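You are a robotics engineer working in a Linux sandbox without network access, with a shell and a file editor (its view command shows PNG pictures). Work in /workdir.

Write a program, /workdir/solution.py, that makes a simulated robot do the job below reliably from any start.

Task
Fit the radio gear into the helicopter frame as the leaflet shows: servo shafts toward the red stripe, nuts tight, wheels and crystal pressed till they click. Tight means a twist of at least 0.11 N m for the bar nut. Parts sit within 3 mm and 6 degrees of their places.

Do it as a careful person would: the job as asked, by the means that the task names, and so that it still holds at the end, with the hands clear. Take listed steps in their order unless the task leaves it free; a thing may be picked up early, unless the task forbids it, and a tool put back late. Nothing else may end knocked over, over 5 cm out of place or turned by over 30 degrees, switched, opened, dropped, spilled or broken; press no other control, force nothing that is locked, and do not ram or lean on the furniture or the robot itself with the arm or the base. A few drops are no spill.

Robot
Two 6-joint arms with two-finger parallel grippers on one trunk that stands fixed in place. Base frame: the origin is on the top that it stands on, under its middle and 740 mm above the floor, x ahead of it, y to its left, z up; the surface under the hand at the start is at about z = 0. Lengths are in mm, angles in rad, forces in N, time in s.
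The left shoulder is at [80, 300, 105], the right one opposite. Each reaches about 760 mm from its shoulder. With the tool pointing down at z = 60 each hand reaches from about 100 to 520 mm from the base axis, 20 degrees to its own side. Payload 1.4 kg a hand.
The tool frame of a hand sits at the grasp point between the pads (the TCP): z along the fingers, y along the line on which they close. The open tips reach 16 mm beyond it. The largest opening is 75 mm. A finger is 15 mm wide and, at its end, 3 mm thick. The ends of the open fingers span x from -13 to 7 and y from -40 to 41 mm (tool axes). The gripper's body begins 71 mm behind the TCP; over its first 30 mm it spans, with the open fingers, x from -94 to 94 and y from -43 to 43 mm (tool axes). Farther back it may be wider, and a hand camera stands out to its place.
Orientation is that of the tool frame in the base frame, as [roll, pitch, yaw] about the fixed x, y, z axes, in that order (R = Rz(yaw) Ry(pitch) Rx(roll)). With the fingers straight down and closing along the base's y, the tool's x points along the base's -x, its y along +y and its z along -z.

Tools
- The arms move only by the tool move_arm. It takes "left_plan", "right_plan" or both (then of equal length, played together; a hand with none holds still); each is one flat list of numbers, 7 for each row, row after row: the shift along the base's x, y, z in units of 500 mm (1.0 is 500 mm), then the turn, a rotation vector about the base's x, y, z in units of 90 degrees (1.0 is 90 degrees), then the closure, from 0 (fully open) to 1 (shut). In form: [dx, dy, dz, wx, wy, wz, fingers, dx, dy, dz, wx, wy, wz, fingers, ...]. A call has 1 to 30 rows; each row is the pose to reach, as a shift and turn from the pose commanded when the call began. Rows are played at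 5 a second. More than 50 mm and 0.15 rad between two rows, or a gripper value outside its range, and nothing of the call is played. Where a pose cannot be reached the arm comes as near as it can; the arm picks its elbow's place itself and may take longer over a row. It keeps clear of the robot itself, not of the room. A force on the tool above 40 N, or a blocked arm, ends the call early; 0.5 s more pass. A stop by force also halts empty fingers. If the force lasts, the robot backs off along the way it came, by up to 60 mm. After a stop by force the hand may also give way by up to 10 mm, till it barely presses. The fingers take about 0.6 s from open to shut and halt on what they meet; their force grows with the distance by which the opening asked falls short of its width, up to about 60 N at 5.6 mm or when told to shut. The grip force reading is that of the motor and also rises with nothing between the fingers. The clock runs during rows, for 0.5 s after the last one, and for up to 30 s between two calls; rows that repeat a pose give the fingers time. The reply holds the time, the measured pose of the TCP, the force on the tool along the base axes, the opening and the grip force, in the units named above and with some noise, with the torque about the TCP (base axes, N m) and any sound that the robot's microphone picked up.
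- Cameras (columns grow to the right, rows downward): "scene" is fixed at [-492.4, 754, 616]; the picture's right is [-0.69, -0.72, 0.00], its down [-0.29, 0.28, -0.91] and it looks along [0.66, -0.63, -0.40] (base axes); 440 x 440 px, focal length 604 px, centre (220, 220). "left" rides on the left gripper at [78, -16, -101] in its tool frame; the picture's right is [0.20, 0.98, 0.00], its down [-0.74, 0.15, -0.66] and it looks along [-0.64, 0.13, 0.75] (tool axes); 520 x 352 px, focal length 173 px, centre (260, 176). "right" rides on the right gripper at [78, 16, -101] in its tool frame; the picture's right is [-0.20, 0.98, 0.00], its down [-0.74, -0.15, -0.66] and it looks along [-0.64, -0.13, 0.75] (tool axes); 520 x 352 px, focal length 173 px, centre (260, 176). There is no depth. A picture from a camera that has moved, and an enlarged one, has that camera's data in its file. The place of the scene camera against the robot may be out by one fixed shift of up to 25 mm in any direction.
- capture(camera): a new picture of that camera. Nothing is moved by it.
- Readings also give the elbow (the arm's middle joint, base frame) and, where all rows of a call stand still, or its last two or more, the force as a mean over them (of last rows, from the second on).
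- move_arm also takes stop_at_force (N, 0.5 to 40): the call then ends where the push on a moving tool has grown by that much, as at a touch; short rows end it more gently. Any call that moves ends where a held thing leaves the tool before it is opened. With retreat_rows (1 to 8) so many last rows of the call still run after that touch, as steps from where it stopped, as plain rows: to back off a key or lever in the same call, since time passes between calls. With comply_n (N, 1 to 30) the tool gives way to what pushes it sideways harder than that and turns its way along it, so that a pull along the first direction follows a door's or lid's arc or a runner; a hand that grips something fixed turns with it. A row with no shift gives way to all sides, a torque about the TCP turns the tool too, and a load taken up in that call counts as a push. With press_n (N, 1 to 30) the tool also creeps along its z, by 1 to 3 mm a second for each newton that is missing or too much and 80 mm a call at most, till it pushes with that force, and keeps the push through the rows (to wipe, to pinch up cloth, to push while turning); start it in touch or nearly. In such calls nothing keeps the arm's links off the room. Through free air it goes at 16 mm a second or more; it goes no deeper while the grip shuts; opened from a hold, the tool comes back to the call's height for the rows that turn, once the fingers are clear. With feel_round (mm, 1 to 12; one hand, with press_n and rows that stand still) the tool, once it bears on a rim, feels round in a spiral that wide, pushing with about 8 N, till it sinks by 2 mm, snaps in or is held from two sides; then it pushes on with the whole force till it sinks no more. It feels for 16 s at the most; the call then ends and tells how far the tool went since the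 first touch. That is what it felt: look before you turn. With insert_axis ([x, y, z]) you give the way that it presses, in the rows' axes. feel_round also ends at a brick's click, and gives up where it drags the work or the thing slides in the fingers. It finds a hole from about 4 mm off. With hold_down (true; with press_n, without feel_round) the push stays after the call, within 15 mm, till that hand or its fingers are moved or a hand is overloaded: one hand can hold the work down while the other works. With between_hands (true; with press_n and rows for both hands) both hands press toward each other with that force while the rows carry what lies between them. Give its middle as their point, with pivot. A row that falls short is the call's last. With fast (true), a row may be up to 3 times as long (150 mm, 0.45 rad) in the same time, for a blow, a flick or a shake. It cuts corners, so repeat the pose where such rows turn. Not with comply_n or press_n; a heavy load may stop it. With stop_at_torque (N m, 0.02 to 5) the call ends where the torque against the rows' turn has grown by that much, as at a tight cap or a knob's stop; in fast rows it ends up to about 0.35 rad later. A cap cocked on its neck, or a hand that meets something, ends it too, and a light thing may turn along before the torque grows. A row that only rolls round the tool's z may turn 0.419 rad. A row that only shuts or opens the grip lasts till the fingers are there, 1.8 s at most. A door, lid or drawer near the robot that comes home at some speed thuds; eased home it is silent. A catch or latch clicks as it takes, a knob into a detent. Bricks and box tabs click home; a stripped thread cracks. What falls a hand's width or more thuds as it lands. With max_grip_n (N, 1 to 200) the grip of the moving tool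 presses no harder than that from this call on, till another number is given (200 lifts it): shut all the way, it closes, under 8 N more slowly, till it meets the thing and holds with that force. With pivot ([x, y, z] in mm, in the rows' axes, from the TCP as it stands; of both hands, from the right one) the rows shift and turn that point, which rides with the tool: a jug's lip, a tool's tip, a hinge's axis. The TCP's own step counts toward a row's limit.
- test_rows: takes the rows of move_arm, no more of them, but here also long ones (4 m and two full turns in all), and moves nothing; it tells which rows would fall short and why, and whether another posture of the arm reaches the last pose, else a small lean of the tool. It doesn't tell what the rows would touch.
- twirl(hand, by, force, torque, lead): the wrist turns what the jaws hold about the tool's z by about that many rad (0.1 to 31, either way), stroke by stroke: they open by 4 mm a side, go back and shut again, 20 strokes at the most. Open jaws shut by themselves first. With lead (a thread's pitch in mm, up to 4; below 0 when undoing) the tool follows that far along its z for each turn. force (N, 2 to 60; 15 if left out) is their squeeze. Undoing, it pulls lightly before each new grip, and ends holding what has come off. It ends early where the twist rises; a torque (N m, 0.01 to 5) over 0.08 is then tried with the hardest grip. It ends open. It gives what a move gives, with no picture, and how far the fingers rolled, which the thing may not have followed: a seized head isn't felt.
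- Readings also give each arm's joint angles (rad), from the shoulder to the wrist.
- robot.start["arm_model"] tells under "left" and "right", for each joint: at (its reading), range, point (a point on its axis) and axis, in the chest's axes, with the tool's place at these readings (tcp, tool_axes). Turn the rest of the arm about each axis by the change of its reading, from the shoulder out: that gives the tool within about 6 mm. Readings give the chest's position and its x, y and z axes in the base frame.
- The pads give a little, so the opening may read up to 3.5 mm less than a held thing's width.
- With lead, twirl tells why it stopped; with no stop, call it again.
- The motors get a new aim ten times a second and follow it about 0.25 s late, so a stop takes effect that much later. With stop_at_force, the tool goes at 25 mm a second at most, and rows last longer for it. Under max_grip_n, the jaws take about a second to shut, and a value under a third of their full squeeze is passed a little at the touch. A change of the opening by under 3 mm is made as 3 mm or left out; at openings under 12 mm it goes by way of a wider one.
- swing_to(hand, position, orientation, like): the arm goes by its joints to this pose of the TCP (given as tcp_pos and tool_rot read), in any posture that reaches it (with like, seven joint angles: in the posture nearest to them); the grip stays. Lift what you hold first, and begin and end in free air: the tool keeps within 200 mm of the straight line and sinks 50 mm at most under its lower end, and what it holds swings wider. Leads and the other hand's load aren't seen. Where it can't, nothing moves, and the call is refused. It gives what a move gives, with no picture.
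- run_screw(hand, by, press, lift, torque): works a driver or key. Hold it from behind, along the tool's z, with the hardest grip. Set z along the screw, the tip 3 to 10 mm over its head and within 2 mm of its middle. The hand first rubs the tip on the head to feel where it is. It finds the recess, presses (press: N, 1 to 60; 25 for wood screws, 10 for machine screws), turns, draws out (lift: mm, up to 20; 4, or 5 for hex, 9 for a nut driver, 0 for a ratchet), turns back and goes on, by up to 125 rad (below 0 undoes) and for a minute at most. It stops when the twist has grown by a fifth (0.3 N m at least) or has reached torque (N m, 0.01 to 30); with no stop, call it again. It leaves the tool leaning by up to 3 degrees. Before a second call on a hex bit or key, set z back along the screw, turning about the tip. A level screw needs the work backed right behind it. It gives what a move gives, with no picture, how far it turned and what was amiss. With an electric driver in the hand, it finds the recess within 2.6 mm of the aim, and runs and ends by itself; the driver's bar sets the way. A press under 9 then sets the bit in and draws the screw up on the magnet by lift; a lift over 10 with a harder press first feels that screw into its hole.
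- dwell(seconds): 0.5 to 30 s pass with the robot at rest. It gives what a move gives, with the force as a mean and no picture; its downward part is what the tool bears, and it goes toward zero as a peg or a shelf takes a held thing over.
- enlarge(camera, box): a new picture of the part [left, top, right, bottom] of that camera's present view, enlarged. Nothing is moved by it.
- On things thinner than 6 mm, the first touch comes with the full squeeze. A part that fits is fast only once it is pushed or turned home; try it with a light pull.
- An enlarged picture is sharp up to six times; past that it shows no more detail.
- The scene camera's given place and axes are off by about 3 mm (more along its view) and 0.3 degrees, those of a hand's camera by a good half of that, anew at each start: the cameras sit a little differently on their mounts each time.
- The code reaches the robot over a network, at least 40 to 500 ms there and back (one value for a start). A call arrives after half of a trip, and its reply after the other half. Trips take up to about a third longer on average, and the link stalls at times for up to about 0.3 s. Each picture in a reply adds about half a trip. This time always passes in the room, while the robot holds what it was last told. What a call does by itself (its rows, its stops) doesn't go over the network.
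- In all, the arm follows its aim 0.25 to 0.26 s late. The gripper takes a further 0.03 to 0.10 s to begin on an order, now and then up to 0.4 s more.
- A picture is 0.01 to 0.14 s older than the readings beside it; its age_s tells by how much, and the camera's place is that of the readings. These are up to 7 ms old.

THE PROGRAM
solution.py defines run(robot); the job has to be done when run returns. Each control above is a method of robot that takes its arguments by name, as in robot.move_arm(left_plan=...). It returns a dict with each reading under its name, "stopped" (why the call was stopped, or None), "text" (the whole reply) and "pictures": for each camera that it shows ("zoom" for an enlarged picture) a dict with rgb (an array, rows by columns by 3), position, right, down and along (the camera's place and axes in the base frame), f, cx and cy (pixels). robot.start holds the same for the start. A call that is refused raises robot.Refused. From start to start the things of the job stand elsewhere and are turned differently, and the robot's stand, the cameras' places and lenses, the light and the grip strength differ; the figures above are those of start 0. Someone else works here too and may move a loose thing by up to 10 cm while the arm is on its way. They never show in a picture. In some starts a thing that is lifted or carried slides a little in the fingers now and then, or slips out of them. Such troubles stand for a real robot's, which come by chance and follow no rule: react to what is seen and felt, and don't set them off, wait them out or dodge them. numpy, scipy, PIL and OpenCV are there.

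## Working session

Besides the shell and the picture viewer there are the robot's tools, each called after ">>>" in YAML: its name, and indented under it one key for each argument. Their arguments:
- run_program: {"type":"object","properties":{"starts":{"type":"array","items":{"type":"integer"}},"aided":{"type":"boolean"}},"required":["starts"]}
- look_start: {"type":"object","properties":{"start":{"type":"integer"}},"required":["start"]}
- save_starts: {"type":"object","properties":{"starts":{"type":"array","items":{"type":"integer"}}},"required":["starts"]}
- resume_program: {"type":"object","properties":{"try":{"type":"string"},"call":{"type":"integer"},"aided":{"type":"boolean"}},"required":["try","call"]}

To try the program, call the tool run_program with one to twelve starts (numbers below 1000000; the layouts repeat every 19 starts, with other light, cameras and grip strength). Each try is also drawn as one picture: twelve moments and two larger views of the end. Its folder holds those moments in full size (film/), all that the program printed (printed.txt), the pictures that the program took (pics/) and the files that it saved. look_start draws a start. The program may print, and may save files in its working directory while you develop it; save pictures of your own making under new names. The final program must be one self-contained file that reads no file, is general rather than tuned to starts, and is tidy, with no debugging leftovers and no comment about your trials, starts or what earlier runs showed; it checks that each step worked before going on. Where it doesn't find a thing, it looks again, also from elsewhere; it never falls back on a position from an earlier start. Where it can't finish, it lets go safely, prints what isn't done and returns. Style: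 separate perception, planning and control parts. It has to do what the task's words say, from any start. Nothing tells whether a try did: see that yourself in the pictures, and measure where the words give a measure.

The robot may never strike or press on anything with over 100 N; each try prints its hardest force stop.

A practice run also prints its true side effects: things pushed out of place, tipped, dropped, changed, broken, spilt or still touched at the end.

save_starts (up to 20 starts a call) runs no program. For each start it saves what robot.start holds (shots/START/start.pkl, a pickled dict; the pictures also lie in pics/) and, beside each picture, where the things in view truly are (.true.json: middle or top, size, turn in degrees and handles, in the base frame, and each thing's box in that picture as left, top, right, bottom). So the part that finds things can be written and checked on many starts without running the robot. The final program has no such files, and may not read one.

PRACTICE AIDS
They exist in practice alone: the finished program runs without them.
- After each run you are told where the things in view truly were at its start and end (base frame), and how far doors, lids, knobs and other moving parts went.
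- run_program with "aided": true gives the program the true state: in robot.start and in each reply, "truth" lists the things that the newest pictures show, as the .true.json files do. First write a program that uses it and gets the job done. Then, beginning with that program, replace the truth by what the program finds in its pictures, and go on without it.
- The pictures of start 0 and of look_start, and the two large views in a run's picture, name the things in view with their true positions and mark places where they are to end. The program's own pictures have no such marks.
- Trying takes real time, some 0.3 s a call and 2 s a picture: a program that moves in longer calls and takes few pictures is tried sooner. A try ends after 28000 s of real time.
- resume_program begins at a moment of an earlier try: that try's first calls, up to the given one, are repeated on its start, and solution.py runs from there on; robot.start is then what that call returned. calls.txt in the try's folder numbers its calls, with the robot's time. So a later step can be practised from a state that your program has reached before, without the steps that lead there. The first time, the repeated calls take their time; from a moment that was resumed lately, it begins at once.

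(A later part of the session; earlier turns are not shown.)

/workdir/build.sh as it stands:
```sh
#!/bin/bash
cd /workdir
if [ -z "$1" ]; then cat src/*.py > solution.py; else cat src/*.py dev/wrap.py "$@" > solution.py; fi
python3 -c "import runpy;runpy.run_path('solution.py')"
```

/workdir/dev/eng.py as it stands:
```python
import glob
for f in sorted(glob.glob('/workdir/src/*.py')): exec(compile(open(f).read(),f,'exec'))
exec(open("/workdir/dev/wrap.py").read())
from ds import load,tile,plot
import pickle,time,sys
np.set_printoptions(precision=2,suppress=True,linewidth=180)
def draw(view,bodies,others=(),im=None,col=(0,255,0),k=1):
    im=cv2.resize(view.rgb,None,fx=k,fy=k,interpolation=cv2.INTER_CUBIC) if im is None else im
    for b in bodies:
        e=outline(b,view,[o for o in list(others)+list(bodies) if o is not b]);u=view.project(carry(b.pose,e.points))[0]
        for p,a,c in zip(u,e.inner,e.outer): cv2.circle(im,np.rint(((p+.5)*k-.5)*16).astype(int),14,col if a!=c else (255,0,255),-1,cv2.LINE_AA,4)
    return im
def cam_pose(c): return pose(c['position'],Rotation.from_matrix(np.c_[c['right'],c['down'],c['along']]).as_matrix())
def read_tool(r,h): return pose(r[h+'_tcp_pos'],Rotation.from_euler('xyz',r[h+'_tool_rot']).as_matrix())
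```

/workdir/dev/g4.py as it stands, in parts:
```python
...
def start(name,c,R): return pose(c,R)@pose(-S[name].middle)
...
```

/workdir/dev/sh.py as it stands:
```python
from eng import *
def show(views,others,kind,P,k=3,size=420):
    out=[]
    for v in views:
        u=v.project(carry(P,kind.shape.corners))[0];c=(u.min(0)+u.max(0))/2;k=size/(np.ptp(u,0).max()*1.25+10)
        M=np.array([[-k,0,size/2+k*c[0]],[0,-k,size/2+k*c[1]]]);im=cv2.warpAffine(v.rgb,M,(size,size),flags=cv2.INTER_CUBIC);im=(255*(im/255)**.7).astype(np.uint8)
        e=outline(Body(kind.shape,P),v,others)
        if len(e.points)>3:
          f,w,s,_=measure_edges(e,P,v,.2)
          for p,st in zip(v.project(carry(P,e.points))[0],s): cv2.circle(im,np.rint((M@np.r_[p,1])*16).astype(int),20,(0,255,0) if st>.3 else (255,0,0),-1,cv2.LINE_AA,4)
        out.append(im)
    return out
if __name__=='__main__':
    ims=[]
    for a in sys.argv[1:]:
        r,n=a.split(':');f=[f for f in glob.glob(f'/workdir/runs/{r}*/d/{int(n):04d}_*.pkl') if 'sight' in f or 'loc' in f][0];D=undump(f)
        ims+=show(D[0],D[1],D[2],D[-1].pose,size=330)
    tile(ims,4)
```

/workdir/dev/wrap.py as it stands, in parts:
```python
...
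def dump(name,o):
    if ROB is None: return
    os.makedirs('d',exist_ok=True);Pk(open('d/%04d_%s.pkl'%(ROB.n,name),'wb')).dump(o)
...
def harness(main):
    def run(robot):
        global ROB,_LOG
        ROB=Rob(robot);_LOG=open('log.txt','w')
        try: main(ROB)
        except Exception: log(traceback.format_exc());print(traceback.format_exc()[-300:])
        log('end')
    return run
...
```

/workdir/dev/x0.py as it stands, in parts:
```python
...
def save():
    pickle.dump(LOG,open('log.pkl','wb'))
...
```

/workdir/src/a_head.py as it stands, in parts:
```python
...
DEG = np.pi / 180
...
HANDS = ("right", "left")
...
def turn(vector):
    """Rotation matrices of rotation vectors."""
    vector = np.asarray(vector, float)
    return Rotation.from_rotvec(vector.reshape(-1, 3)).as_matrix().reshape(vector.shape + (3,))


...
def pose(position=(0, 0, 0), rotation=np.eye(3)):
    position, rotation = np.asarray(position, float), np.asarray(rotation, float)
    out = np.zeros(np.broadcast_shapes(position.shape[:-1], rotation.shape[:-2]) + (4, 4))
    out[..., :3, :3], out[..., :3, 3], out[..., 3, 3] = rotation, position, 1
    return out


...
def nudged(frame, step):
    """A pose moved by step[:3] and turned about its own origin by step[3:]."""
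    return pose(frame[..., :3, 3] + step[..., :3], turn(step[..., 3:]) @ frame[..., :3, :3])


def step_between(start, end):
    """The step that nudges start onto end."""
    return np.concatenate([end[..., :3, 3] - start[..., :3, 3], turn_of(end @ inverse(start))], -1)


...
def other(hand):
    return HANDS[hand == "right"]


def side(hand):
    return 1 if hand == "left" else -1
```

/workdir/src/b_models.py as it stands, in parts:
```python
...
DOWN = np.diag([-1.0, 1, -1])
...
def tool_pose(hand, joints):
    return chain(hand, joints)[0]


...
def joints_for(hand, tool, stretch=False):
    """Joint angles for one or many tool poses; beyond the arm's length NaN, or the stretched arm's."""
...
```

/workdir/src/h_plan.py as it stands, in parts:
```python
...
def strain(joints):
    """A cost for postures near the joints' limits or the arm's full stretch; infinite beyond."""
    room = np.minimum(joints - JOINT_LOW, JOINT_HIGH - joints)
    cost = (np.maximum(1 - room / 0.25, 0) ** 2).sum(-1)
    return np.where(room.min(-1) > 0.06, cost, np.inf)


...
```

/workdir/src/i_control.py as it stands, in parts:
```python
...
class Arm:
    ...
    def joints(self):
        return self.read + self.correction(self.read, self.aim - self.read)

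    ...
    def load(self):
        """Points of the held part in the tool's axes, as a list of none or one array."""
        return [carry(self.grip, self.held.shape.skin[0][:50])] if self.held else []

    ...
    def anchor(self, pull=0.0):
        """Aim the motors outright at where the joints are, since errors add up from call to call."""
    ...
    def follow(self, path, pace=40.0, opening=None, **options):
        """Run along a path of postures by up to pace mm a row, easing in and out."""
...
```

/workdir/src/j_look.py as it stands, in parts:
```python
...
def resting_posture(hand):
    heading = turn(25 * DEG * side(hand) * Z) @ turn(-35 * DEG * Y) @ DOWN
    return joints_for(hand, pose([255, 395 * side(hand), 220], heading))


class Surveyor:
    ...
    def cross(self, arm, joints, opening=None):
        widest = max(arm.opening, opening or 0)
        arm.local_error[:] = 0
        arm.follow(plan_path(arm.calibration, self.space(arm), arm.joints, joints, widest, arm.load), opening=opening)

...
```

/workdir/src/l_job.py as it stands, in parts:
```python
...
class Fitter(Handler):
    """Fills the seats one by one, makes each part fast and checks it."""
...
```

View /workdir/pics/a.png

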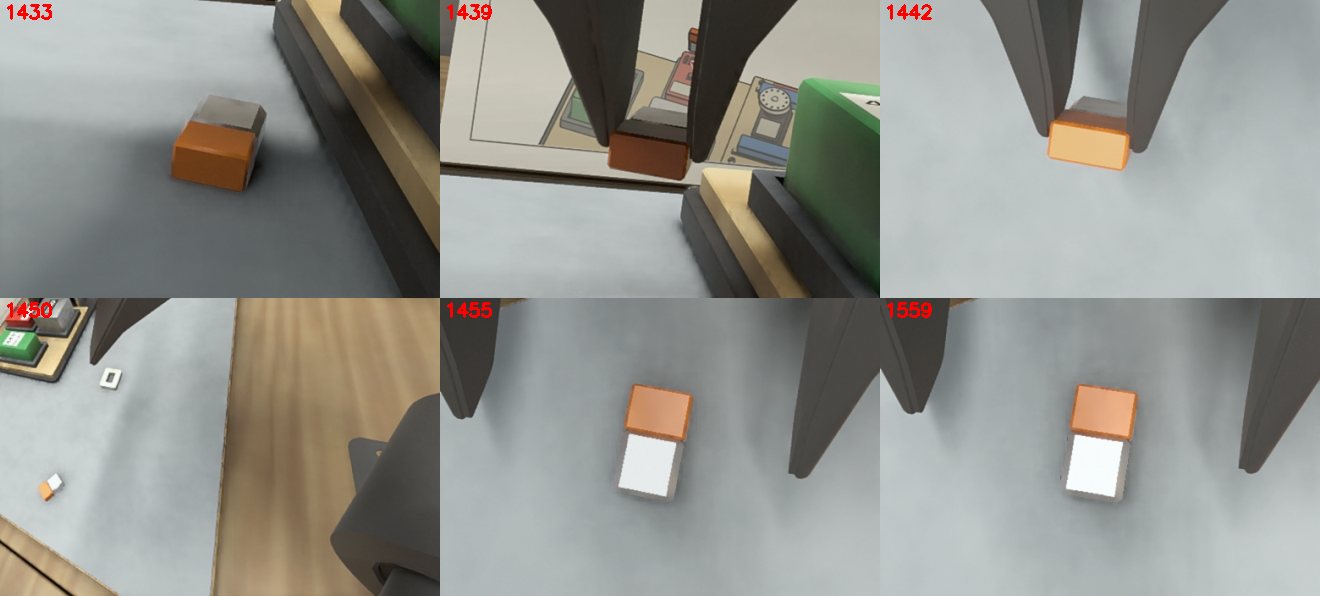

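```bash
cd /workdir; ./lg 028:190 1433 1448 | cut -c1-150;  ./lg 028:190 1455 1461 | cut -c1-250; grep -m1 -A0 "1561 " runs/028_start190/log.txt | cut -c1-400; cd dev; python3 sh.py 028_start190:1439 028_start190:1442 028_start191:2019 028_start191:2022; cd ..; python3 -c "
from PIL import Image
a=Image.open('pics/a.png');f=Image.open('runs/028_start190/film.png');print(f.size)
f=f.crop((0,f.height-f.width//2-10,f.width,f.height)).resize((1100,555));W=Image.new('RGB',(1320,330+555));W.paste(a,(0,0));W.paste(f,(0,330));W.save('pics/a.png')"
```

```text
1433 locate crystal 1 (-5.8 168.1 15.5 y-17.3 t87.7) sup 0.80 agr 0.88 sh 1.00 m 1.13 True
1435 glide l [ 2 70 90 -156 4 -3] err [-1.4 4.7 -9. 5.7 -1.9 0.7] [ 1.5 -0.3 1. ]
1439 track crystal 1 (7.1 164.3 41.7 y-16.7 t75.0) 0.93 43 moved 6.32
1439 grip crystal w 10.9 [ 0.2 0.1 3.6 0.5 12.6 0. ]
1439 plan crystal ('left', False, (3.06), [7.127740549677404, -0.18426719421034676, 18.08951024327148], 10.9, '(-20 172 61 h-17 l55)', '(-112 229 39 h
1442 track crystal 1 (-105.2 238.7 43.3 y-120.0 t0.4) 0.85 43 moved 0.6
1442 grip crystal w 10.9 [-0.1 0.1 0.4 -0.1 0.7 0.1]
1442 * set_down
1443 glide l [ 10 56 71 -129 6 12] err [ 1. -3.5 0.7 -2.7 -2.4 5.9] [0.8 0. 0.7]
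1444 stroke 7.7 (-114 231 39 h-120 l-32) F [-1.7 1.5 2.3] M [-0.07 0.01 0.01] w 10.9 26.4 lag [-1. 13. -3. -2. 0. -1.]
1444 * release
1448 locate crystal 1 (-105.2 248.4 15.5 y-120.5 t87.7) sup 0.62 agr 0.52 sh 1.00 m 0.69 False
1448 * lose
1448 * seek
1455 locate crystal 1 (-104.9 248.0 15.5 y-120.7 t87.7) sup 0.59 agr 0.90 sh 1.00 m 0.91 True
1457 glide l [ -12 62 57 -121 -7 22] err [ -0.1 -41.2 -45. 84.5 -3.6 -18.5] [ 0.7 0.2 22.8]
1458 glide l [ 0 41 45 -85 4 18] err [ -8.3 -45.5 -39.1 77.3 -8.5 -6.8] [-0.1 -0.8 21.9]
1459 glide l [ 8 45 39 -77 9 7] err [-10.9 -53.3 -29.8 61.2 -8.6 -14.1] [ 0.9 -1.3 20.5]
1461 SETBACK the fingers missed the part ['install', 'supply', 'deliver', 'pick']
1461 * recover
[1561 3264s c89]   > move_arm stops so far: 2, the hardest at 47 N | stopped in row 16 (left hand): the arm was blocked (hand on something outside); the commanded pose is now the measured one
(1280, 1000)
```

View /workdir/pics/a.png

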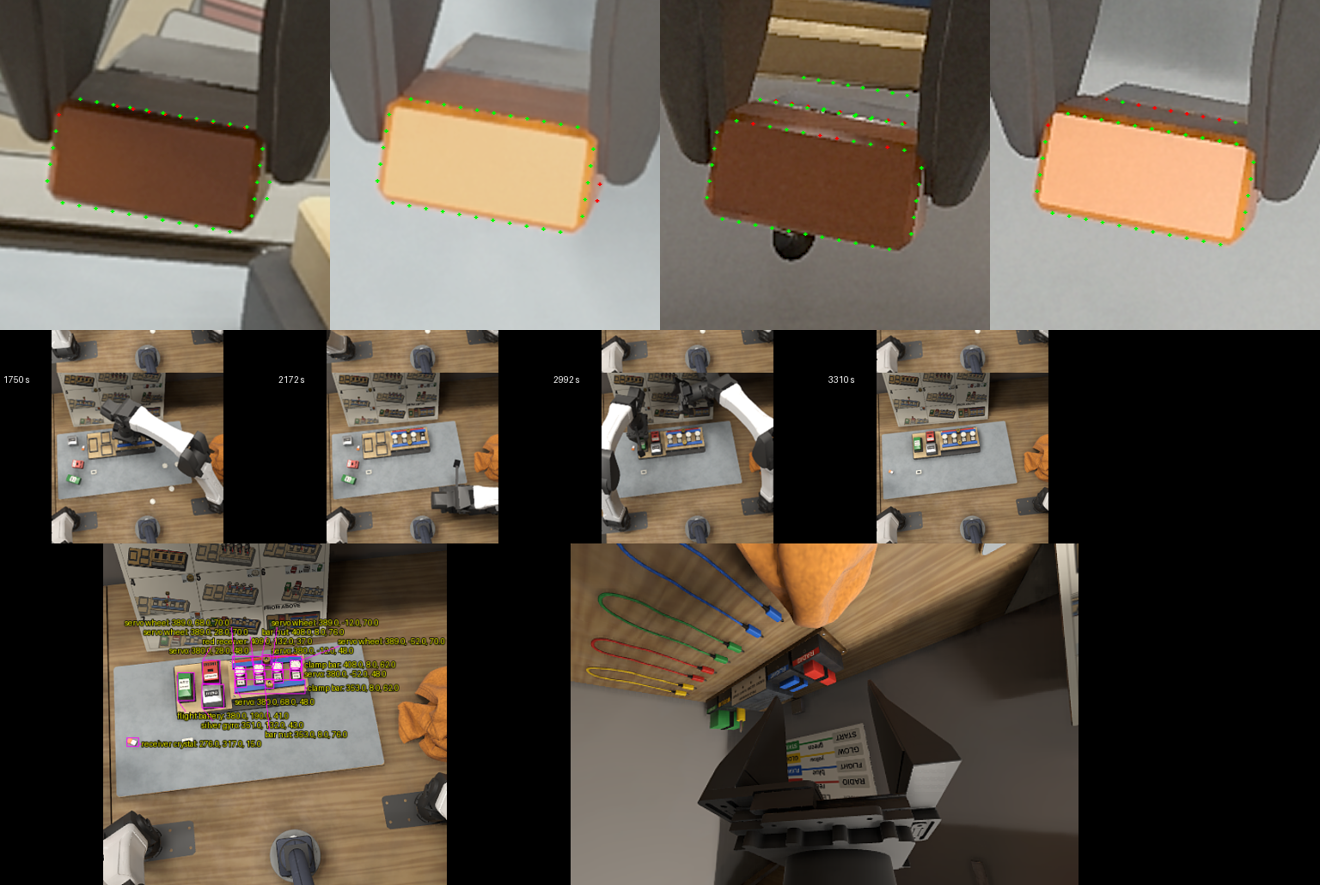

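```bash
cd /workdir; ./lg 028:192 266 365 | grep -v -e "locate.*False" -e "locate.*None" -e recover | cut -c1-150 | head -40; echo; ./lg 028:195 218 226 | cut -c1-150;  ./lg 028:195 225 620 | grep -e "locate servo.*True" -e plan -e glide -e SETB | uniq -f2 | cut -c1-200;  cd dev; python3 sh.py 028_start192:271 028_start192:320 028_start192:334 028_start195:225 028_start195:620 028_start194:305  028_start194:354 028_start194:448
```

```text
266 gauge [ 0.62 -0.11 -0.22 0.07 -0.1 -0.05] 0.92 250
267 gauge [-0.02 0.01 -0.01 -0.04 -0.04 0.06] 0.76 193
267 track servo 2 (0.9 -79.4 26.4 y0.0 t0.9) 0.81 208 moved 2.2
267 INSTALLED servo ['(0.9 -79.4 26.4 y0.0 t0.9)']
267 plan servo ('right', False, (17.23), [0.0, 4.0, 11.0], 40, '(-137 -316 22 h72 l37)', '(-188 -120 35 h180 l-38)', '(-180.6 -120.0 14.5 y90.0 t14.7)
271 * lose
271 SETBACK the part is gone ['install', 'supply', 'deliver', 'pick']
275 * seek
295 * seek
298 locate wheel 1 (-182.0 -225.5 16.3 y33.6 t0.0) sup 0.84 agr 0.91 sh 1.00 m 2.01 True
299 locate nut 1 (-85.3 -104.7 17.6 y-118.6 t0.0) sup 0.85 agr 0.78 sh 1.00 m 1.51 True
316 locate servo 1 (-138.8 -317.8 9.8 y-18.3 t90.0) sup 0.70 agr 0.74 sh 1.00 m 0.83 True
316 plan servo ('right', False, (18.17), [0.0, 4.0, 11.0], 40, '(-137 -311 24 h-108 l-23)', '(-120 -180 33 h-0 l53)', '(-110.6 -180.0 14.5 y90.0 t14.7
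320 locate servo 1 (-139.1 -320.1 9.0 y-18.1 t90.3) sup 0.78 agr 0.72 sh 1.00 m 0.51 True
322 glide r [ -15 55 101 -166 -3 -19] err [ 1.4 1.7 -9.6 -0.9 3.3 1.9] [ 3.2 -0.9 1.6]
323 glide r [-1 -2 10 1 -3 -2] err [ 0.6 -10.7 -2.4 -4. -0.3 1.1] [ 2.5 -0.4 2.9]
324 glide r [-1 11 2 4 0 -1] err [ 1.6 -1.7 -6.5 0.9 2. -1.3] [ 1.9 -0.4 1.6]
326 SETBACK the fingers missed the part ['install', 'supply', 'deliver', 'pick']
330 plan servo ('right', False, (17.81), [0.0, 4.0, 11.0], 40, '(-138 -316 22 h72 l38)', '(-188 -140 35 h180 l-38)', '(-180.6 -140.0 14.5 y90.0 t14.7)
334 * lose
334 SETBACK the part is gone ['install', 'supply', 'deliver', 'pick']
338 * seek
353 locate servo 1 (-135.2 -317.8 9.9 y-16.4 t90.0) sup 0.65 agr 0.62 sh 1.00 m 0.77 True
354 plan servo ('right', False, (19.23), [0.0, 4.0, 11.0], 40, '(-133 -311 24 h-106 l-23)', '(-120 -180 33 h-0 l53)', '(-110.6 -180.0 14.5 y90.0 t14.7
358 locate servo 1 (-136.4 -320.6 9.4 y-17.0 t90.0) sup 0.75 agr 0.70 sh 1.00 m 0.69 True
360 glide r [ -12 63 85 -151 -4 -3] err [ 1.4 -2.3 -4.8 1.8 0.4 4.3] [ 1.5 -0.1 1.5]
361 glide r [-1 2 5 -2 0 -4] err [ 2.2 1.6 -10.9 18.8 -1.2 3.1] [-0.3 0.7 2.1]
362 glide r [ -2 -2 11 -19 1 -3] err [ -2.3 -5.6 -13.3 22.7 -5.9 -2.2] [0.4 0.2 4.5]
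364 SETBACK the fingers missed the part ['install', 'supply', 'deliver', 'pick']

220 gauge [-0.18 0.06 -0.27 -0.13 0.12 0.07] 0.82 260
221 gauge [ 0.03 -0.06 0.03 -0.06 0.03 -0.05] 0.84 274
221 track servo 2 (-0.2 -79.8 26.2 y0.7 t0.6) 0.84 196 moved 0.84
221 INSTALLED servo ['(-0.2 -79.8 26.2 y0.7 t0.6)']
221 plan servo ('right', False, (17.52), [0.0, -4.0, 11.0], 40, '(-109 -318 23 h76 l38)', '(-133 -132 35 h-60 l-38)', '(-137.2 -124.8 14.5 y30.0 t14.7
225 locate servo 1 (-87.2 -356.4 10.1 y34.4 t90.0) sup 0.37 agr 0.85 sh 0.97 m 0.53 False
225 * lose
225 SETBACK the part is gone ['install', 'supply', 'deliver', 'pick']
225 * recover
225 SETBACK the part is gone ['install', 'supply', 'deliver', 'pick']
294 locate servo 1 (-390.3 -152.0 27.8 y-20.5 t84.0) sup 0.77 agr 0.80 sh 0.69 m 0.26 True
295 plan servo None
563 SETBACK stopped in row 8 (left hand): the arm was blocked; the commanded pose is now the measured one ['cross', 'follow', 'play', 'note']
602 locate servo 1 (-109.8 -322.6 10.0 y166.2 t90.0) sup 0.67 agr 0.68 sh 1.00 m 0.80 True
602 plan servo ('right', False, (17.62), [0.0, -4.0, 11.0], 40, '(-108 -316 24 h-104 l-23)', '(-113 -253 33 h60 l53)', '(-107.8 -244.8 14.5 y-30.0 t14.7)')
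606 locate servo 1 (-110.3 -323.9 9.2 y165.1 t90.7) sup 0.80 agr 0.58 sh 1.00 m 0.46 True
608 glide r [ -12 61 95 -166 -17 -1] err [ -0.3 3.8 -11.4 8.8 -0.7 -0.1] [ 1.8 -0.3 1.6]
609 glide r [ 0 -4 11 -9 1 0] err [ 1.2 -2.3 -5.9 4.9 1.5 2.5] [ 1.2 -0.1 1.6]
610 glide r [-1 2 6 -5 -1 -3] err [-1.9 -2.3 -1.9 -0.6 -3.9 -3.7] [ 1. -0.1 1.4]
612 SETBACK the fingers missed the part ['install', 'supply', 'deliver', 'pick']
616 plan servo ('right', False, (18.72), [0.0, -4.0, 11.0], 40, '(-109 -320 22 h75 l38)', '(-98 -252 35 h-60 l-38)', '(-102.2 -244.8 14.5 y30.0 t14.7)')
620 SETBACK the part is gone ['install', 'supply', 'deliver', 'pick']
620 SETBACK a servo could not be fitted ['run', 'work', 'g', 'install']
```

View /workdir/pics/a.png

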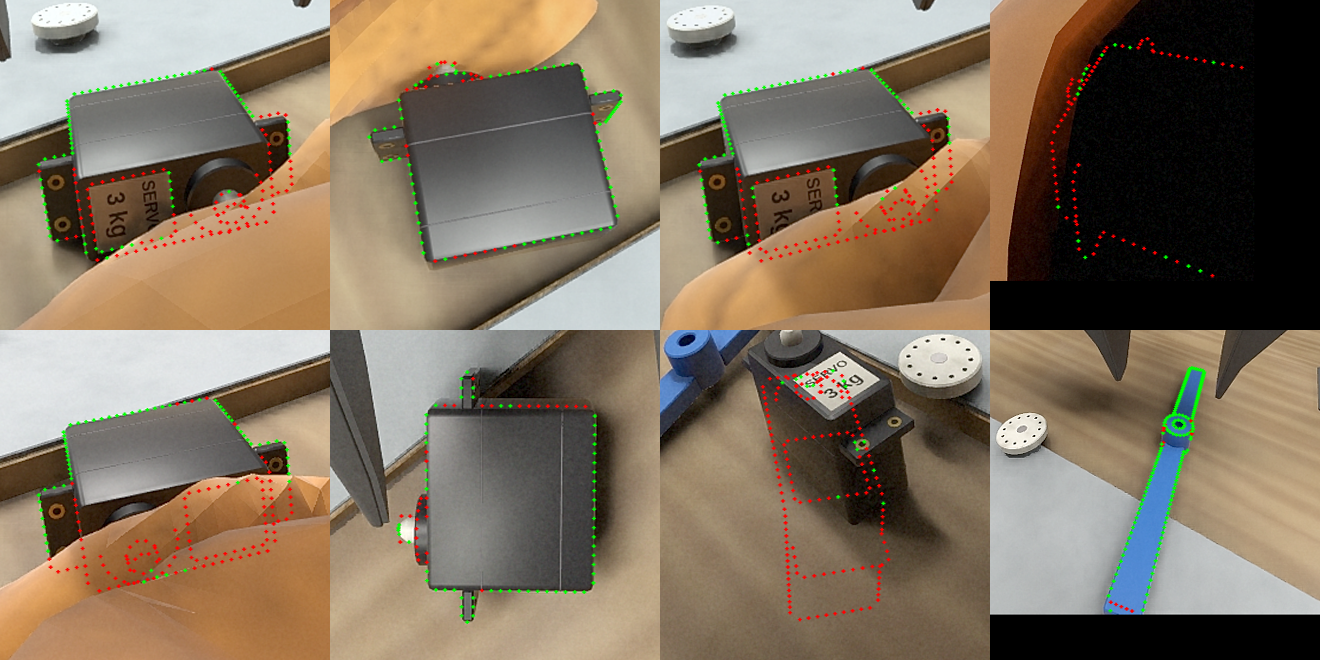

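```bash
cd /workdir; F='grep -v -e locate.*False -e locate.*None -e recover -e gauge'; ./lg 028:194 277 356 | $F | cut -c1-170; grep -h "stopped in" runs/028_start19[347]/log.txt | grep '>' | cut -c1-220; ./lg 028:194 444 480 | $F | cut -c1-150 | grep -v glide
```

```text
278 plan servo ('right', True, (1.04), [0.0, 0.0, 33.0], 20, '(-268 -164 43 h150 l22)', '(-4 -120 69 h-0 l22)', '(0.0 -120.0 26.0 y0.0 t0.0)')
282 locate servo 1 (-275.5 -158.8 22.1 y150.4 t0.0) sup 0.78 agr 0.51 sh 1.00 m 0.67 True
284 glide r [ 18 -11 24 -26 -5 10] err [-1. -3.4 0.1 -0.5 -0.5 -5.3] [0.3 0.3 0.7]
285 glide r [ 2 35 104 -136 0 6] err [-1.4 -1.7 -1.1 -0.1 -0.5 -3.3] [0.5 0.4 0.6]
289 track servo 1 (-276.4 -159.9 30.8 y150.6 t0.8) 0.81 101 moved 2.4
289 grip servo w 19.2 [ 1.9 -0.1 -0.3 -0.3 0.7 0.2]
290 > move_arm stopped in row 5 (right hand): the held thing left the tool; the commanded pose is now the measured one
290 SETBACK stopped in row 5 (right hand): the held thing left the tool; the commanded pose is now the measured one ['cross', 'follow', 'play', 'note']
291 * unload
292 * lose
293 * seek
298 locate wheel 1 (-175.0 -90.8 16.4 y63.6 t0.0) sup 0.88 agr 0.77 sh 1.00 m 1.82 True
301 locate servo 1 (-240.2 -132.4 28.9 y112.8 t108.1) sup 0.51 agr 0.77 sh 1.00 m 0.30 True
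302 plan servo ('right', False, (7.34), [0.0, 0.0, 22.0], 20, '(-236 -138 38 h-28 l-32)', '(-183 -235 44 h-30 l60)', '(-179.8 -237.2 17.1 y-30.0 t14.7)')
305 locate servo 1 (-240.3 -122.3 16.7 y140.7 t82.5) sup 0.77 agr 0.81 sh 1.00 m 0.69 True
305 SETBACK the part is not where it was ['install', 'supply', 'deliver', 'pick']
309 plan servo ('left', False, (5.71), [0.0, 4.0, 11.0], 40, '(-246 -127 29 h51 l-22)', '(-187 -233 31 h-30 l53)', '(-177.4 -238.6 13.3 y60.0 t7.3)')
313 locate servo 1 (-239.1 -122.6 18.1 y140.2 t82.4) sup 0.86 agr 0.89 sh 1.00 m 0.83 True
315 glide l [ 2 60 67 -142 -7 14] err [ 1.9 1.4 0.4 2.7 -1.4 1.1] [ 0.5 1. -0.9]
317 SETBACK the fingers missed the part ['install', 'supply', 'deliver', 'pick']
321 plan servo ('left', False, (6.02), [0.0, 4.0, 11.0], 40, '(-244 -125 29 h-130 l37)', '(-280 -14 21 h150 l-38)', '(-272.4 -18.6 1.3 y60.0 t7.3)')
324 locate servo 1 (-241.9 -124.1 18.6 y140.1 t81.5) sup 0.85 agr 0.66 sh 1.00 m 0.81 True
326 glide l [-24 -13 1 -20 -32 -7] err [ 4.5 1.8 -4. -0.2 8.1 2.1] [ 0.8 -1. 1. ]
327 glide l [ 3 66 63 -123 -5 6] err [ 1.4 -3.5 4.7 -7.5 -0.6 -2.8] [ 0.6 -0.1 0.4]
331 track servo 1 (-256.3 -134.2 44.9 y140.4 t81.7) 0.91 91 moved 1.55
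331 grip servo w 39.5 [ 0.5 -0. -1.2 -0.2 -0.5 0. ]
334 track servo 1 (-273.8 -17.2 31.5 y60.0 t7.6) 0.89 110 moved 0.34
334 grip servo w 39.5 [-0. 0.1 0.1 -0.3 0.2 -0.2]
334 * set_down
335 glide l [ 5 86 64 -154 -3 8] err [-1. -0.2 4.1 5. -0.3 5.3] [ 0.2 1.9 -1.2]
336 stroke 5.8 (-279 -13 23 h150 l-38) F [-0.1 1.5 2.8] M [-0.01 0.02 -0.03] w 39.5 27.3 lag [ 2. 14. 0. 6. 8. 4.]
336 * release
338 > move_arm left hand out of reach, approached as far as the arm can: row 2 (row 2: the arm would meet the robot's body; short by 9.0 mm and 0.0 rad)
339 SETBACK stopped in row 1 (left hand): the force on the tool passed its limit at 59 N (the readings are from after the stop); the commanded pose is now the measured on
344 > move_arm left hand out of reach, approached as far as the arm can: row 2 (row 2: the arm would meet the robot's body; short by 10.0 mm and 0.0 rad)
344 plan servo ('right', True, (1.16), [0.0, 0.0, 33.0], 20, '(-269 -24 44 h60 l24)', '(-4 -120 69 h-0 l22)', '(0.0 -120.0 26.0 y0.0 t0.0)')
345 SETBACK stopped in row 2 (left hand): the arm was blocked (arm near the robot's body); the commanded pose is now the measured one ['cross', 'follow', 'play', 'note']
349 > move_arm left hand out of reach, approached as far as the arm can: row 1 (row 1: the arm would meet the robot's body; short by 6.0 mm and 0.0 rad)
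349 plan servo ('right', True, (2.66), [0.0, 0.0, 33.0], 20, '(-269 -24 44 h60 l24)', '(-4 -120 69 h-0 l22)', '(0.0 -120.0 26.0 y0.0 t0.0)')
354 * lose
354 SETBACK the part is gone ['install', 'supply', 'deliver', 'pick']
356 * seek
[700 1322s c36]   > move_arm left hand out of reach, approached as far as the arm can: row 1 (row 1: the arm would meet the robot's body; short by 26.0 mm and 0.07 rad) | stops so far: 1 | stopped in row 1 (left hand): t
[290 425s c29]   > move_arm stopped in row 5 (right hand): the held thing left the tool; the commanded pose is now the measured one
[339 499s c34]   > move_arm stops so far: 1, the hardest at 59 N | stopped in row 1 (left hand): the force on the tool passed its limit at 59 N (the readings are from after the stop); the commanded pose is now the measur
[345 504s c34]   > move_arm stops so far: 2, the hardest at 59 N | stopped in row 2 (left hand): the arm was blocked (arm near the robot's body); the commanded pose is now the measured one
[399 644s c31]   > move_arm left hand out of reach, approached as far as the arm can: row 12 (row 12: the arm would meet the robot's body; short by 11.0 mm and 0.017 rad) | stops so far: 1 | stopped in row 12 (left hand)
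444 track bar 2 (27.2 -60.7 54.4 y-0.1 t0.6) 0.9 385 moved 1.78
444 INSTALLED bar ['(27.2 -60.7 54.4 y-0.1 t0.6)']
444 plan bar ('left', True, (0.96), [0.0, 0.0, 11.0], 16, '(-261 43 28 h-166 l17)', '(-28 -56 76 h-90 l22)', '(-27.5 -60.0 54.5 y0.0 t0.0)')
448 locate bar 1 (-259.7 53.3 14.2 y100.5 t4.9) sup 0.90 agr 0.97 sh 0.98 m 1.05 True
448 SETBACK the part is not where it was ['install', 'supply', 'deliver', 'pick']
452 plan bar ('right', True, (0.9), [0.0, 0.0, 8.0], 16, '(-266 52 23 h10 l35)', '(-28 -66 72 h90 l30)', '(-27.5 -60.0 54.5 y180.0 t0.0)')
457 locate bar 1 (-247.0 53.6 15.0 y103.1 t16.3) sup 0.67 agr 0.86 sh 1.00 m 0.78 True
457 SETBACK the part is not where it was ['install', 'supply', 'deliver', 'pick']
461 plan bar ('left', True, (1.5), [0.0, 0.0, 11.0], 16, '(-252 49 27 h13 l29)', '(-28 -56 76 h-90 l22)', '(-27.5 -60.0 54.5 y0.0 t0.0)')
465 locate bar 1 (-253.8 55.5 16.3 y100.2 t6.8) sup 0.92 agr 0.85 sh 0.91 m 1.13 True
465 SETBACK the part is not where it was ['install', 'supply', 'deliver', 'pick']
469 plan bar ('left', True, (1.08), [0.0, 0.0, 11.0], 16, '(-259 55 29 h10 l29)', '(-28 -56 76 h-90 l22)', '(-27.5 -60.0 54.5 y0.0 t0.0)')
472 locate bar 1 (-254.6 54.1 17.3 y100.8 t6.6) sup 0.91 agr 0.91 sh 1.00 m 1.02 True
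478 track bar 1 (-255.2 55.7 40.8 y100.6 t6.1) 0.82 149 moved 1.16
478 grip bar w 15.0 [-0.4 0.1 -0.3 0.1 0.4 -0. ]
```

```bash
cd /workdir; F='grep -v -e locate.*False -e locate.*None -e recover -e gauge'; ./lg 028:193 672 716 | $F | cut -c1-170; echo;  ./lg 028:197 397 440 | $F | cut -c1-170; cd dev; python3 sh.py 028_start193:680 028_start193:693 028_start197:408 028_start194:311 028_start194:324 028_start194:335 2>&1 | tail -1
```

```text
672 track nut 1 (27.5 -60.1 70.5 y-0.0 t0.3) 0.83 101 moved 0.33
672 INSTALLED nut ['(27.5 -60.1 70.5 y0.0 t0.3)']
672 plan nut ('left', True, (0.65), [0.0, 0.0, 6.0], 17.7, '(-321 -238 17 h169 l-8)', '(-27 -59 87 h75 l-7)', '(-27.5 -60.0 70.3 y75.0 t0.0)')
673 > move_arm left hand out of reach, approached as far as the arm can: row 30 (row 30: the arm would meet the other arm; short by 17.0 mm and 0.122 rad)
674 > move_arm left hand out of reach, approached as far as the arm can: row 1 (row 1: the arm would meet the other arm; short by 11.0 mm and 0.087 rad)
676 locate nut 1 (-322.5 -234.1 5.9 y-62.2 t0.0) sup 0.78 agr 0.86 sh 1.00 m 1.39 True
678 > move_arm left hand out of reach, approached as far as the arm can: row 11 (row 11: the arm would meet the robot's body; short by 1.0 mm and 0.0 rad)
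678 glide l [-79 19 1 31 -22 162] err [ 68. -37.5 -2.3 -27.7 18.9 -151.1] [28.6 1.3 16.4]
679 > move_arm left hand out of reach, approached as far as the arm can: row 16 (row 16: the arm would meet the robot's body; short by 1.0 mm and 0.0 rad)
679 glide l [-68 37 2 28 -19 151] err [ 69.9 -35.2 -23.3 -23.2 22.5 -155.8] [28.9 -2.2 20.8]
680 glide l [-70 35 23 23 -23 156] err [ 66.8 -32.9 -6.6 -22.7 16.6 -146.7] [28.5 1.4 15.6]
681 > move_arm left hand out of reach, approached as far as the arm can: row 16 (row 16: the arm would meet the robot's body; short by 3.0 mm and 0.017 rad)
681 glide l [-67 33 7 23 -17 147] err [ 70.6 -30.5 -22.5 -24.3 19.9 -160.4] [29.7 -1.9 18.7]
682 > move_arm left hand out of reach, approached as far as the arm can: row 18 (row 18: the arm would meet the robot's body; short by 7.0 mm and 0.017 rad)
682 glide l [-71 49 119 -90 -20 160] err [ 87.1 -51.6 -26. -17.5 20. -193.1] [37.2 -1.6 28.8]
683 glide l [-87 52 26 17 -20 193] err [ 86.6 -50.4 -24.6 12.7 17.2 -191.1] [37.2 5.8 27.4]
684 glide l [-87 50 25 -13 -17 191] err [ 87.3 -48.3 -29.2 12.9 18.8 -190.5] [37.3 4.8 27.6]
686 SETBACK the fingers missed the part ['install', 'supply', 'deliver', 'pick']
688 plan nut ('left', True, (0.33), [0.0, 0.0, 6.0], 17.7, '(-320 -233 17 h19 l-15)', '(-27 -57 87 h75 l-15)', '(-27.5 -60.0 70.3 y75.0 t0.0)')
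691 locate nut 1 (-320.1 -233.2 6.1 y18.8 t0.0) sup 0.73 agr 0.80 sh 1.00 m 1.04 True
693 glide l [ 2 4 11 14 -1 8] err [10.7 9.5 2.4 1. -0.4 11.8] [ 4.5 2.3 -4.7]
694 glide l [-11 -9 -2 -1 0 -12] err [ 9.1 9.5 0.6 -2.1 -0.7 8.8] [ 4.1 1. -4.3]
695 glide l [ -9 -10 -1 2 1 -9] err [ 7.7 4.5 0.3 -2.3 1. 6.8] [ 3.4 0.4 -1.9]
696 glide l [-8 -4 0 2 -1 -7] err [ 4.8 0.6 -1.6 1.4 -1.3 5.6] [2.3 0.4 0.1]
697 glide l [ -6 22 91 -114 1 -6] err [ 7.7 -5.4 -2.6 15.3 11.6 3.7] [1.2 2.1 4. ]
698 > move_arm left hand out of reach, approached as far as the arm can: row 3 (row 3: the arm would meet the robot's body; short by 4.0 mm and 0.017 rad)
698 glide l [ -8 5 3 -15 -12 -4] err [-25.9 -52.1 14.1 -10.8 -12.1 -12.5] [-9.6 -3.6 18.1]
699 > move_arm left hand out of reach, approached as far as the arm can: row 1 (row 1: the arm would meet the robot's body; short by 18.0 mm and 0.07 rad)
699 glide l [ 26 52 -14 11 12 13] err [-30.1 -62.2 30.7 -27.9 -28.6 -30.3] [-8.8 -4. 17.1]
700 > move_arm left hand out of reach, approached as far as the arm can: row 1 (row 1: the arm would meet the robot's body; short by 26.0 mm and 0.07 rad)
700 SETBACK stopped in row 1 (left hand): the arm was blocked (arm near the robot's body); the commanded pose is now the measured one ['pick', 'relax', 'play', 'note']
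704 plan nut ('left', True, (0.51), [0.0, 0.0, 6.0], 17.7, '(-318 -232 17 h34 l-15)', '(-27 -57 87 h75 l-15)', '(-27.5 -60.0 70.3 y75.0 t0.0)')
707 locate nut 1 (-314.3 -237.5 5.7 y-112.8 t0.0) sup 0.70 agr 0.75 sh 1.00 m 0.94 True
709 glide l [ 11 25 -39 16 14 14] err [ 3.2 7.4 -5.3 11.3 -1.5 3. ] [ 1.2 1.8 -2.2]
710 glide l [ -4 22 86 -122 1 -4] err [ 10.3 2.6 -18. 31. 19.3 8.6] [1.2 1.9 4.5]
711 glide l [-10 -3 18 -31 -19 -9] err [ 5.3 -6.2 -2.4 -9.6 7.3 3.6] [ 2.2 -3.1 4.3]
712 glide l [-5 6 2 10 -7 -4] err [ 1.5 -6.8 -4.3 3.4 -0.8 -2.6] [ 1.2 -1. 4. ]
716 track nut 1 (-314.3 -238.6 34.2 y34.1 t1.3) 0.7 60 moved 3.15
716 grip nut w 15.7 [ 0.5 0.2 -2.8 0.6 1.3 0.2]

397 track bar 2 (28.0 -59.8 54.5 y-1.2 t1.0) 0.92 382 moved 5.42
397 INSTALLED bar ['(28.0 -59.8 54.5 y-1.2 t1.0)']
397 plan bar ('left', True, (5.11), [0.0, 0.0, 11.0], 16, '(-236 194 28 h-99 l10)', '(-28 -57 76 h-90 l15)', '(-27.5 -60.0 54.5 y0.0 t0.0)')
399 > move_arm left hand out of reach, approached as far as the arm can: row 12 (row 12: the arm would meet the robot's body; short by 11.0 mm and 0.017 rad)
399 SETBACK stopped in row 12 (left hand): the arm was blocked (arm near the robot's body); the commanded pose is now the measured one ['cross', 'follow', 'play', 'note']
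401 plan bar ('left', False, (5.31), [0.0, 0.0, 8.0], 16, '(-235 187 24 h-99 l-24)', '(-272 76 18 h-120 l-22)', '(-270.0 80.0 0.0 y-30.0 t0.0)')
402 > move_arm left hand out of reach, approached as far as the arm can: row 7 (row 7: the arm would meet the robot's body; short by 7.0 mm and 0.122 rad)
404 locate bar 1 (-229.9 189.0 14.8 y-9.2 t27.8) sup 0.98 agr 0.97 sh 1.00 m 1.25 True
406 > move_arm left hand out of reach, approached as far as the arm can: row 10 (row 10: the arm would meet the robot's body; short by 3.0 mm and 0.035 rad)
406 glide l [-169 289 57 -5 -160 -220] err [ 166.2 -300.7 -64.1 7.9 163.7 217.9] [ 4.6 -16.3 20.6]
407 > move_arm left hand out of reach, approached as far as the arm can: row 18 (row 18: the arm would meet the robot's body; short by 1.0 mm and 0.017 rad)
407 glide l [-166 301 64 -8 -164 -218] err [ 174.9 -310.5 -66.9 4.5 176.7 228.1] [ 4.6 -17.8 21. ]
408 glide l [-175 310 67 -5 -177 -228] err [ 169.5 -313.2 -61. 2.5 168.8 225.6] [ 4.8 -17. 20.5]
409 glide l [-169 313 61 -2 -169 -226] err [ 163.3 -304.2 -63.7 6.4 165.1 221.3] [ 4.5 -17.1 20.7]
410 glide l [ -78 398 126 -218 -187 -122] err [ 164. -339.9 -22.1 29.3 195.4 210.6] [ 2.4 -13.8 17.5]
411 glide l [-164 340 22 -29 -195 -211] err [ 159.2 -345.2 -17.2 27.2 195.4 210.8] [ 1.9 -13.9 16.8]
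412 glide l [-159 345 17 -27 -195 -211] err [ 148.3 -312.4 -50.7 1. 199.9 193.7] [ 6.2 -27.6 20.1]
414 SETBACK the fingers missed the part ['install', 'supply', 'deliver', 'pick']
418 plan bar ('left', False, (5.42), [0.0, 0.0, 12.5], 16, '(-234 188 32 h-7 l-10)', '(-144 -42 37 h-150 l-38)', '(-140.0 -40.0 12.0 y-150.0 t0.0)')
421 locate bar 1 (-230.7 190.1 15.3 y-9.4 t29.3) sup 0.96 agr 0.96 sh 0.97 m 1.20 True
423 glide l [ -2 25 106 -153 -18 -9] err [ 9.2 13.9 4.7 3.4 13.2 10.8] [-3.5 0.5 -1.9]
424 glide l [ -9 -14 -5 -3 -13 -11] err [10.2 8.4 -6.9 4.5 12.1 13.5] [ 0.5 -0.2 0.5]
428 track bar 1 (-228.2 189.8 39.6 y-8.5 t27.5) 0.9 162 moved 2.46
428 grip bar w 14.9 [ 0.2 0. -0. -0.3 1.4 -0.8]
431 track bar 1 (-141.5 -41.0 42.5 y-149.8 t1.4) 0.86 162 moved 1.16
431 grip bar w 14.9 [ 0.3 -0.1 -0.1 0. -0.6 0. ]
431 * set_down
432 glide l [ -5 48 53 -91 -23 -8] err [ 4.5 2.4 9.6 -6.9 3.6 7.1] [ 0.5 2.4 -3.2]
433 glide l [ -4 -2 -10 7 -4 -7] err [ 3.1 7.4 -6.8 2.9 14.1 2.8] [-0.4 -0.5 -2.7]
434 glide l [ -3 -7 7 -3 -14 -3] err [ 2.8 2.4 -0.8 -0.3 11.6 4.8] [-0.4 0.2 -2.1]
435 stroke 4.8 (-146 -42 39 h-150 l-37) F [-0.7 2.4 1.9] M [-0.08 -0.03 -0.01] w 14.9 27.7 lag [ 0. 28. -1. -2. -2. 2.]
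435 * release
439 locate bar 1 (-140.7 -39.6 20.9 y-149.8 t0.8) sup 0.77 agr 0.98 sh 0.85 m 1.05 True
439 plan bar ('left', True, (0.74), [0.0, 0.0, 8.0], 16, '(-143 -35 30 h-60 l29)', '(-28 -54 72 h-90 l30)', '(-27.5 -60.0 54.5 y0.0 t0.0)')
IndexError: list index out of range
```

```bash
cd /workdir; cat > dev/m8.py <<'EOF'
def main(robot):
    S=Fitter(robot)
    for arm in S.arms.values():
        arm.calibration.base = pose(-400 * X)
        raised = nudged(arm.tool, np.array([-50, 0, 80, 0, -25 * DEG, 0]))
        arm.follow(np.linspace(arm.joints, arm.calibration.joints(raised), 5))
    for arm in S.arms.values():
        S.cross(arm, resting_posture(arm.hand));arm.anchor()
    rng=np.random.default_rng(int(robot.start['left_tcp_pos'][0]*10+robot.start['left_tcp_pos'][2]*1000));out=[];t0=time.time()
    while len(out)<400 and time.time()-t0<300:
        hand=HANDS[len(out)%2];arm=S.arms[hand]
        p=rng.uniform([0,-330,15],[280,480,150])*[1,side(hand),1]
        q=joints_for(hand,pose(p,turn(rng.uniform(0,6.28)*Z)@turn(rng.uniform(-45,55)*DEG*Y)@turn(rng.normal(0,.15)*X)@DOWN))
        if not np.isfinite(strain(q)): continue
        mid=q.copy();mid[:3]=[-0.3*side(hand),0.3,1.3];mid[3]=min(q[3],1)
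        path=np.vstack([np.linspace(arm.aim,mid,6)[1:],np.linspace(mid,q,36)[11:]])
        st=step_between(tool_pose(hand,arm.aim),tool_pose(hand,path))
        try: r=robot._r.test_rows(**{hand+'_plan':np.c_[st[:,:3]/500,st[:,3:]/(90*DEG),np.zeros(30)].ravel().tolist()})['text']
        except robot.Refused as e: r='REF '+str(e)
        out.append((hand,path,S.arms[other(hand)].read,r))
    pickle.dump(out,open('tr.pkl','wb'));print(len(out))
run=harness(main)
EOF
./build.sh dev/m8.py
```

```text
(no output)
```

>>> run_program:
  starts: [190,194]

```text
start 190: the program ran to its end; ended at 169 s after 410 calls; force stops 0; side effects: none; picture: runs/031_start190/film.png
truly, at the start (base frame, mm): servo middle [410.0, -132.0, 34.0], turned -90.0 degrees; servo middle [437.0, -197.0, 34.0], turned -63.0 degrees; servo middle [309.0, -137.0, 34.0], turned -57.0 degrees; servo middle [320.0, -192.0, 34.0], turned -90.0 degrees; clamp bar middle [255.0, 63.0, 20.0], turned -90.0 degrees; clamp bar middle [163.0, 70.0, 20.0], turned 92.0 degrees; flight battery middle [235.0, 282.0, 27.0], turned -23.0 degrees; silver gyro middle [410.0, 278.0, 29.0], turned -90.0 degrees; red receiver middle [301.0, 262.0, 23.0], turned 167.0 degrees; bar nut middle [255.0, -57.0, 18.0], turned -90.0 degrees; bar nut middle [201.0, -104.0, 18.0], turned 119.0 degrees; servo wheel middle [250.0, -112.0, 17.0], turned -90.0 degrees; servo wheel middle [250.0, -167.0, 17.0], turned -90.0 degrees; servo wheel middle [148.0, -126.0, 5.0], turned 153.0 degrees; servo wheel middle [105.0, -38.0, 5.0], turned 30.0 degrees; receiver crystal middle [376.0, 237.0, 15.0], turned -108.0 degrees
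truly, at the end (base frame, mm): servo middle [410.0, -132.0, 34.0], turned -90.0 degrees; servo middle [437.0, -197.0, 34.0], turned -63.0 degrees; servo middle [309.0, -137.0, 34.0], turned -57.0 degrees; servo middle [320.0, -192.0, 34.0], turned -90.0 degrees; clamp bar middle [255.0, 63.0, 20.0], turned -90.0 degrees; clamp bar middle [163.0, 70.0, 20.0], turned 92.0 degrees; flight battery middle [235.0, 282.0, 27.0], turned -23.0 degrees; silver gyro middle [410.0, 278.0, 29.0], turned -90.0 degrees; red receiver middle [301.0, 262.0, 23.0], turned 167.0 degrees; bar nut middle [255.0, -57.0, 18.0], turned -90.0 degrees; bar nut middle [201.0, -104.0, 18.0], turned 119.0 degrees; servo wheel middle [250.0, -112.0, 17.0], turned -90.0 degrees; servo wheel middle [250.0, -167.0, 17.0], turned -90.0 degrees; servo wheel middle [148.0, -126.0, 5.0], turned 153.0 degrees; servo wheel middle [105.0, -38.0, 5.0], turned 30.0 degrees; receiver crystal middle [376.0, 237.0, 15.0], turned -108.0 degrees
400

start 194: the program ran to its end; ended at 43 s after 410 calls; force stops 0; side effects: none; picture: runs/031_start194/film.png
truly, at the start (base frame, mm): servo middle [457.0, -110.0, 34.0], turned 89.0 degrees; servo middle [466.0, -162.0, 34.0], turned 138.0 degrees; servo middle [370.0, -132.0, 34.0], turned -90.0 degrees; servo middle [370.0, -192.0, 34.0], turned -90.0 degrees; clamp bar middle [320.0, 95.0, 20.0], turned -94.0 degrees; clamp bar middle [164.0, 111.0, 15.0], turned 14.0 degrees; flight battery middle [221.0, 332.0, 27.0], turned 52.0 degrees; silver gyro middle [460.0, 278.0, 29.0], turned -90.0 degrees; red receiver middle [337.0, 253.0, 23.0], turned 85.0 degrees; bar nut middle [307.0, -34.0, 18.0], turned -93.0 degrees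; servo wheel middle [300.0, -112.0, 17.0], turned -90.0 degrees; servo wheel middle [311.0, -199.0, 17.0], turned -155.0 degrees; servo wheel middle [213.0, 52.0, 17.0], turned 89.0 degrees; servo wheel middle [214.0, -39.0, 17.0], turned 16.0 degrees; receiver crystal middle [345.0, 215.0, 15.0], turned -90.0 degrees; orange t-shirt middle [307.0, -376.0, 37.0], its own corners (two of the hem, then the upper outer ends) [[327.0, -431.0, 3.0], [290.0, -377.0, 1.0], [325.0, -284.0, 1.0], [357.0, -355.0, 1.0]], the middle of its top edge [324.0, -337.0, 53.0], 17% lying open
truly, at the end (base frame, mm): servo middle [466.0, -162.0, 34.0], turned 138.0 degrees; servo middle [370.0, -132.0, 34.0], turned -90.0 degrees; servo middle [370.0, -192.0, 34.0], turned -90.0 degrees; clamp bar middle [320.0, 95.0, 20.0], turned -94.0 degrees; clamp bar middle [164.0, 111.0, 15.0], turned 14.0 degrees; flight battery middle [221.0, 332.0, 27.0], turned 52.0 degrees; silver gyro middle [460.0, 278.0, 29.0], turned -90.0 degrees; red receiver middle [337.0, 253.0, 23.0], turned 85.0 degrees; bar nut middle [307.0, -34.0, 18.0], turned -93.0 degrees; bar nut middle [200.0, -139.0, 6.0], turned -165.0 degrees; servo wheel middle [300.0, -112.0, 17.0], turned -90.0 degrees; servo wheel middle [311.0, -199.0, 17.0], turned -155.0 degrees; servo wheel middle [213.0, 52.0, 17.0], turned 89.0 degrees; servo wheel middle [214.0, -39.0, 17.0], turned 16.0 degrees; receiver crystal middle [345.0, 215.0, 15.0], turned -90.0 degrees; orange t-shirt middle [307.0, -376.0, 37.0], its own corners (two of the hem, then the upper outer ends) [[327.0, -431.0, 3.0], [290.0, -377.0, 1.0], [325.0, -284.0, 1.0], [357.0, -355.0, 1.0]], the middle of its top edge [324.0, -337.0, 53.0], 17% lying open
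400
```

```bash
cd /workdir; python3 -c "
import pickle,glob,re,collections
o=sum([pickle.load(open(f,'rb')) for f in glob.glob('runs/031*/tr.pkl')],[])
print(len(o));print(collections.Counter((re.findall('meet [a-z\' ]*|joint . at|REF.*',x[3])or['ok'])[0] for x in o))
for x in [x for x in o if 'meet' in x[3]][:2]+o[:1]: print(x[3][:500])
"
```

```text
800
Counter({'ok': 518, "meet the robot's body": 220, 'joint 6 at': 29, 'joint 4 at': 24, 'meet the other arm': 9})
right hand would fall short: row 19, 20, 21, 22, 23, 24, 25, 26, 27, 28, 29, 30 (row 19: the arm would meet the robot's body; short by 12.0 mm and 0.052 rad; another posture of the arm reaches the last pose)
left hand would fall short: row 29, 30 (row 29: the arm would meet the robot's body; short by 8.0 mm and 0.035 rad; no clear posture reaches the last pose from here; it does with the tool turned by [0.367, 0.209, 0.314] rad about the base axes)
right hand would fall short: row 19, 20, 21, 22, 23, 24, 25, 26, 27, 28, 29, 30 (row 19: the arm would meet the robot's body; short by 12.0 mm and 0.052 rad; another posture of the arm reaches the last pose)
```

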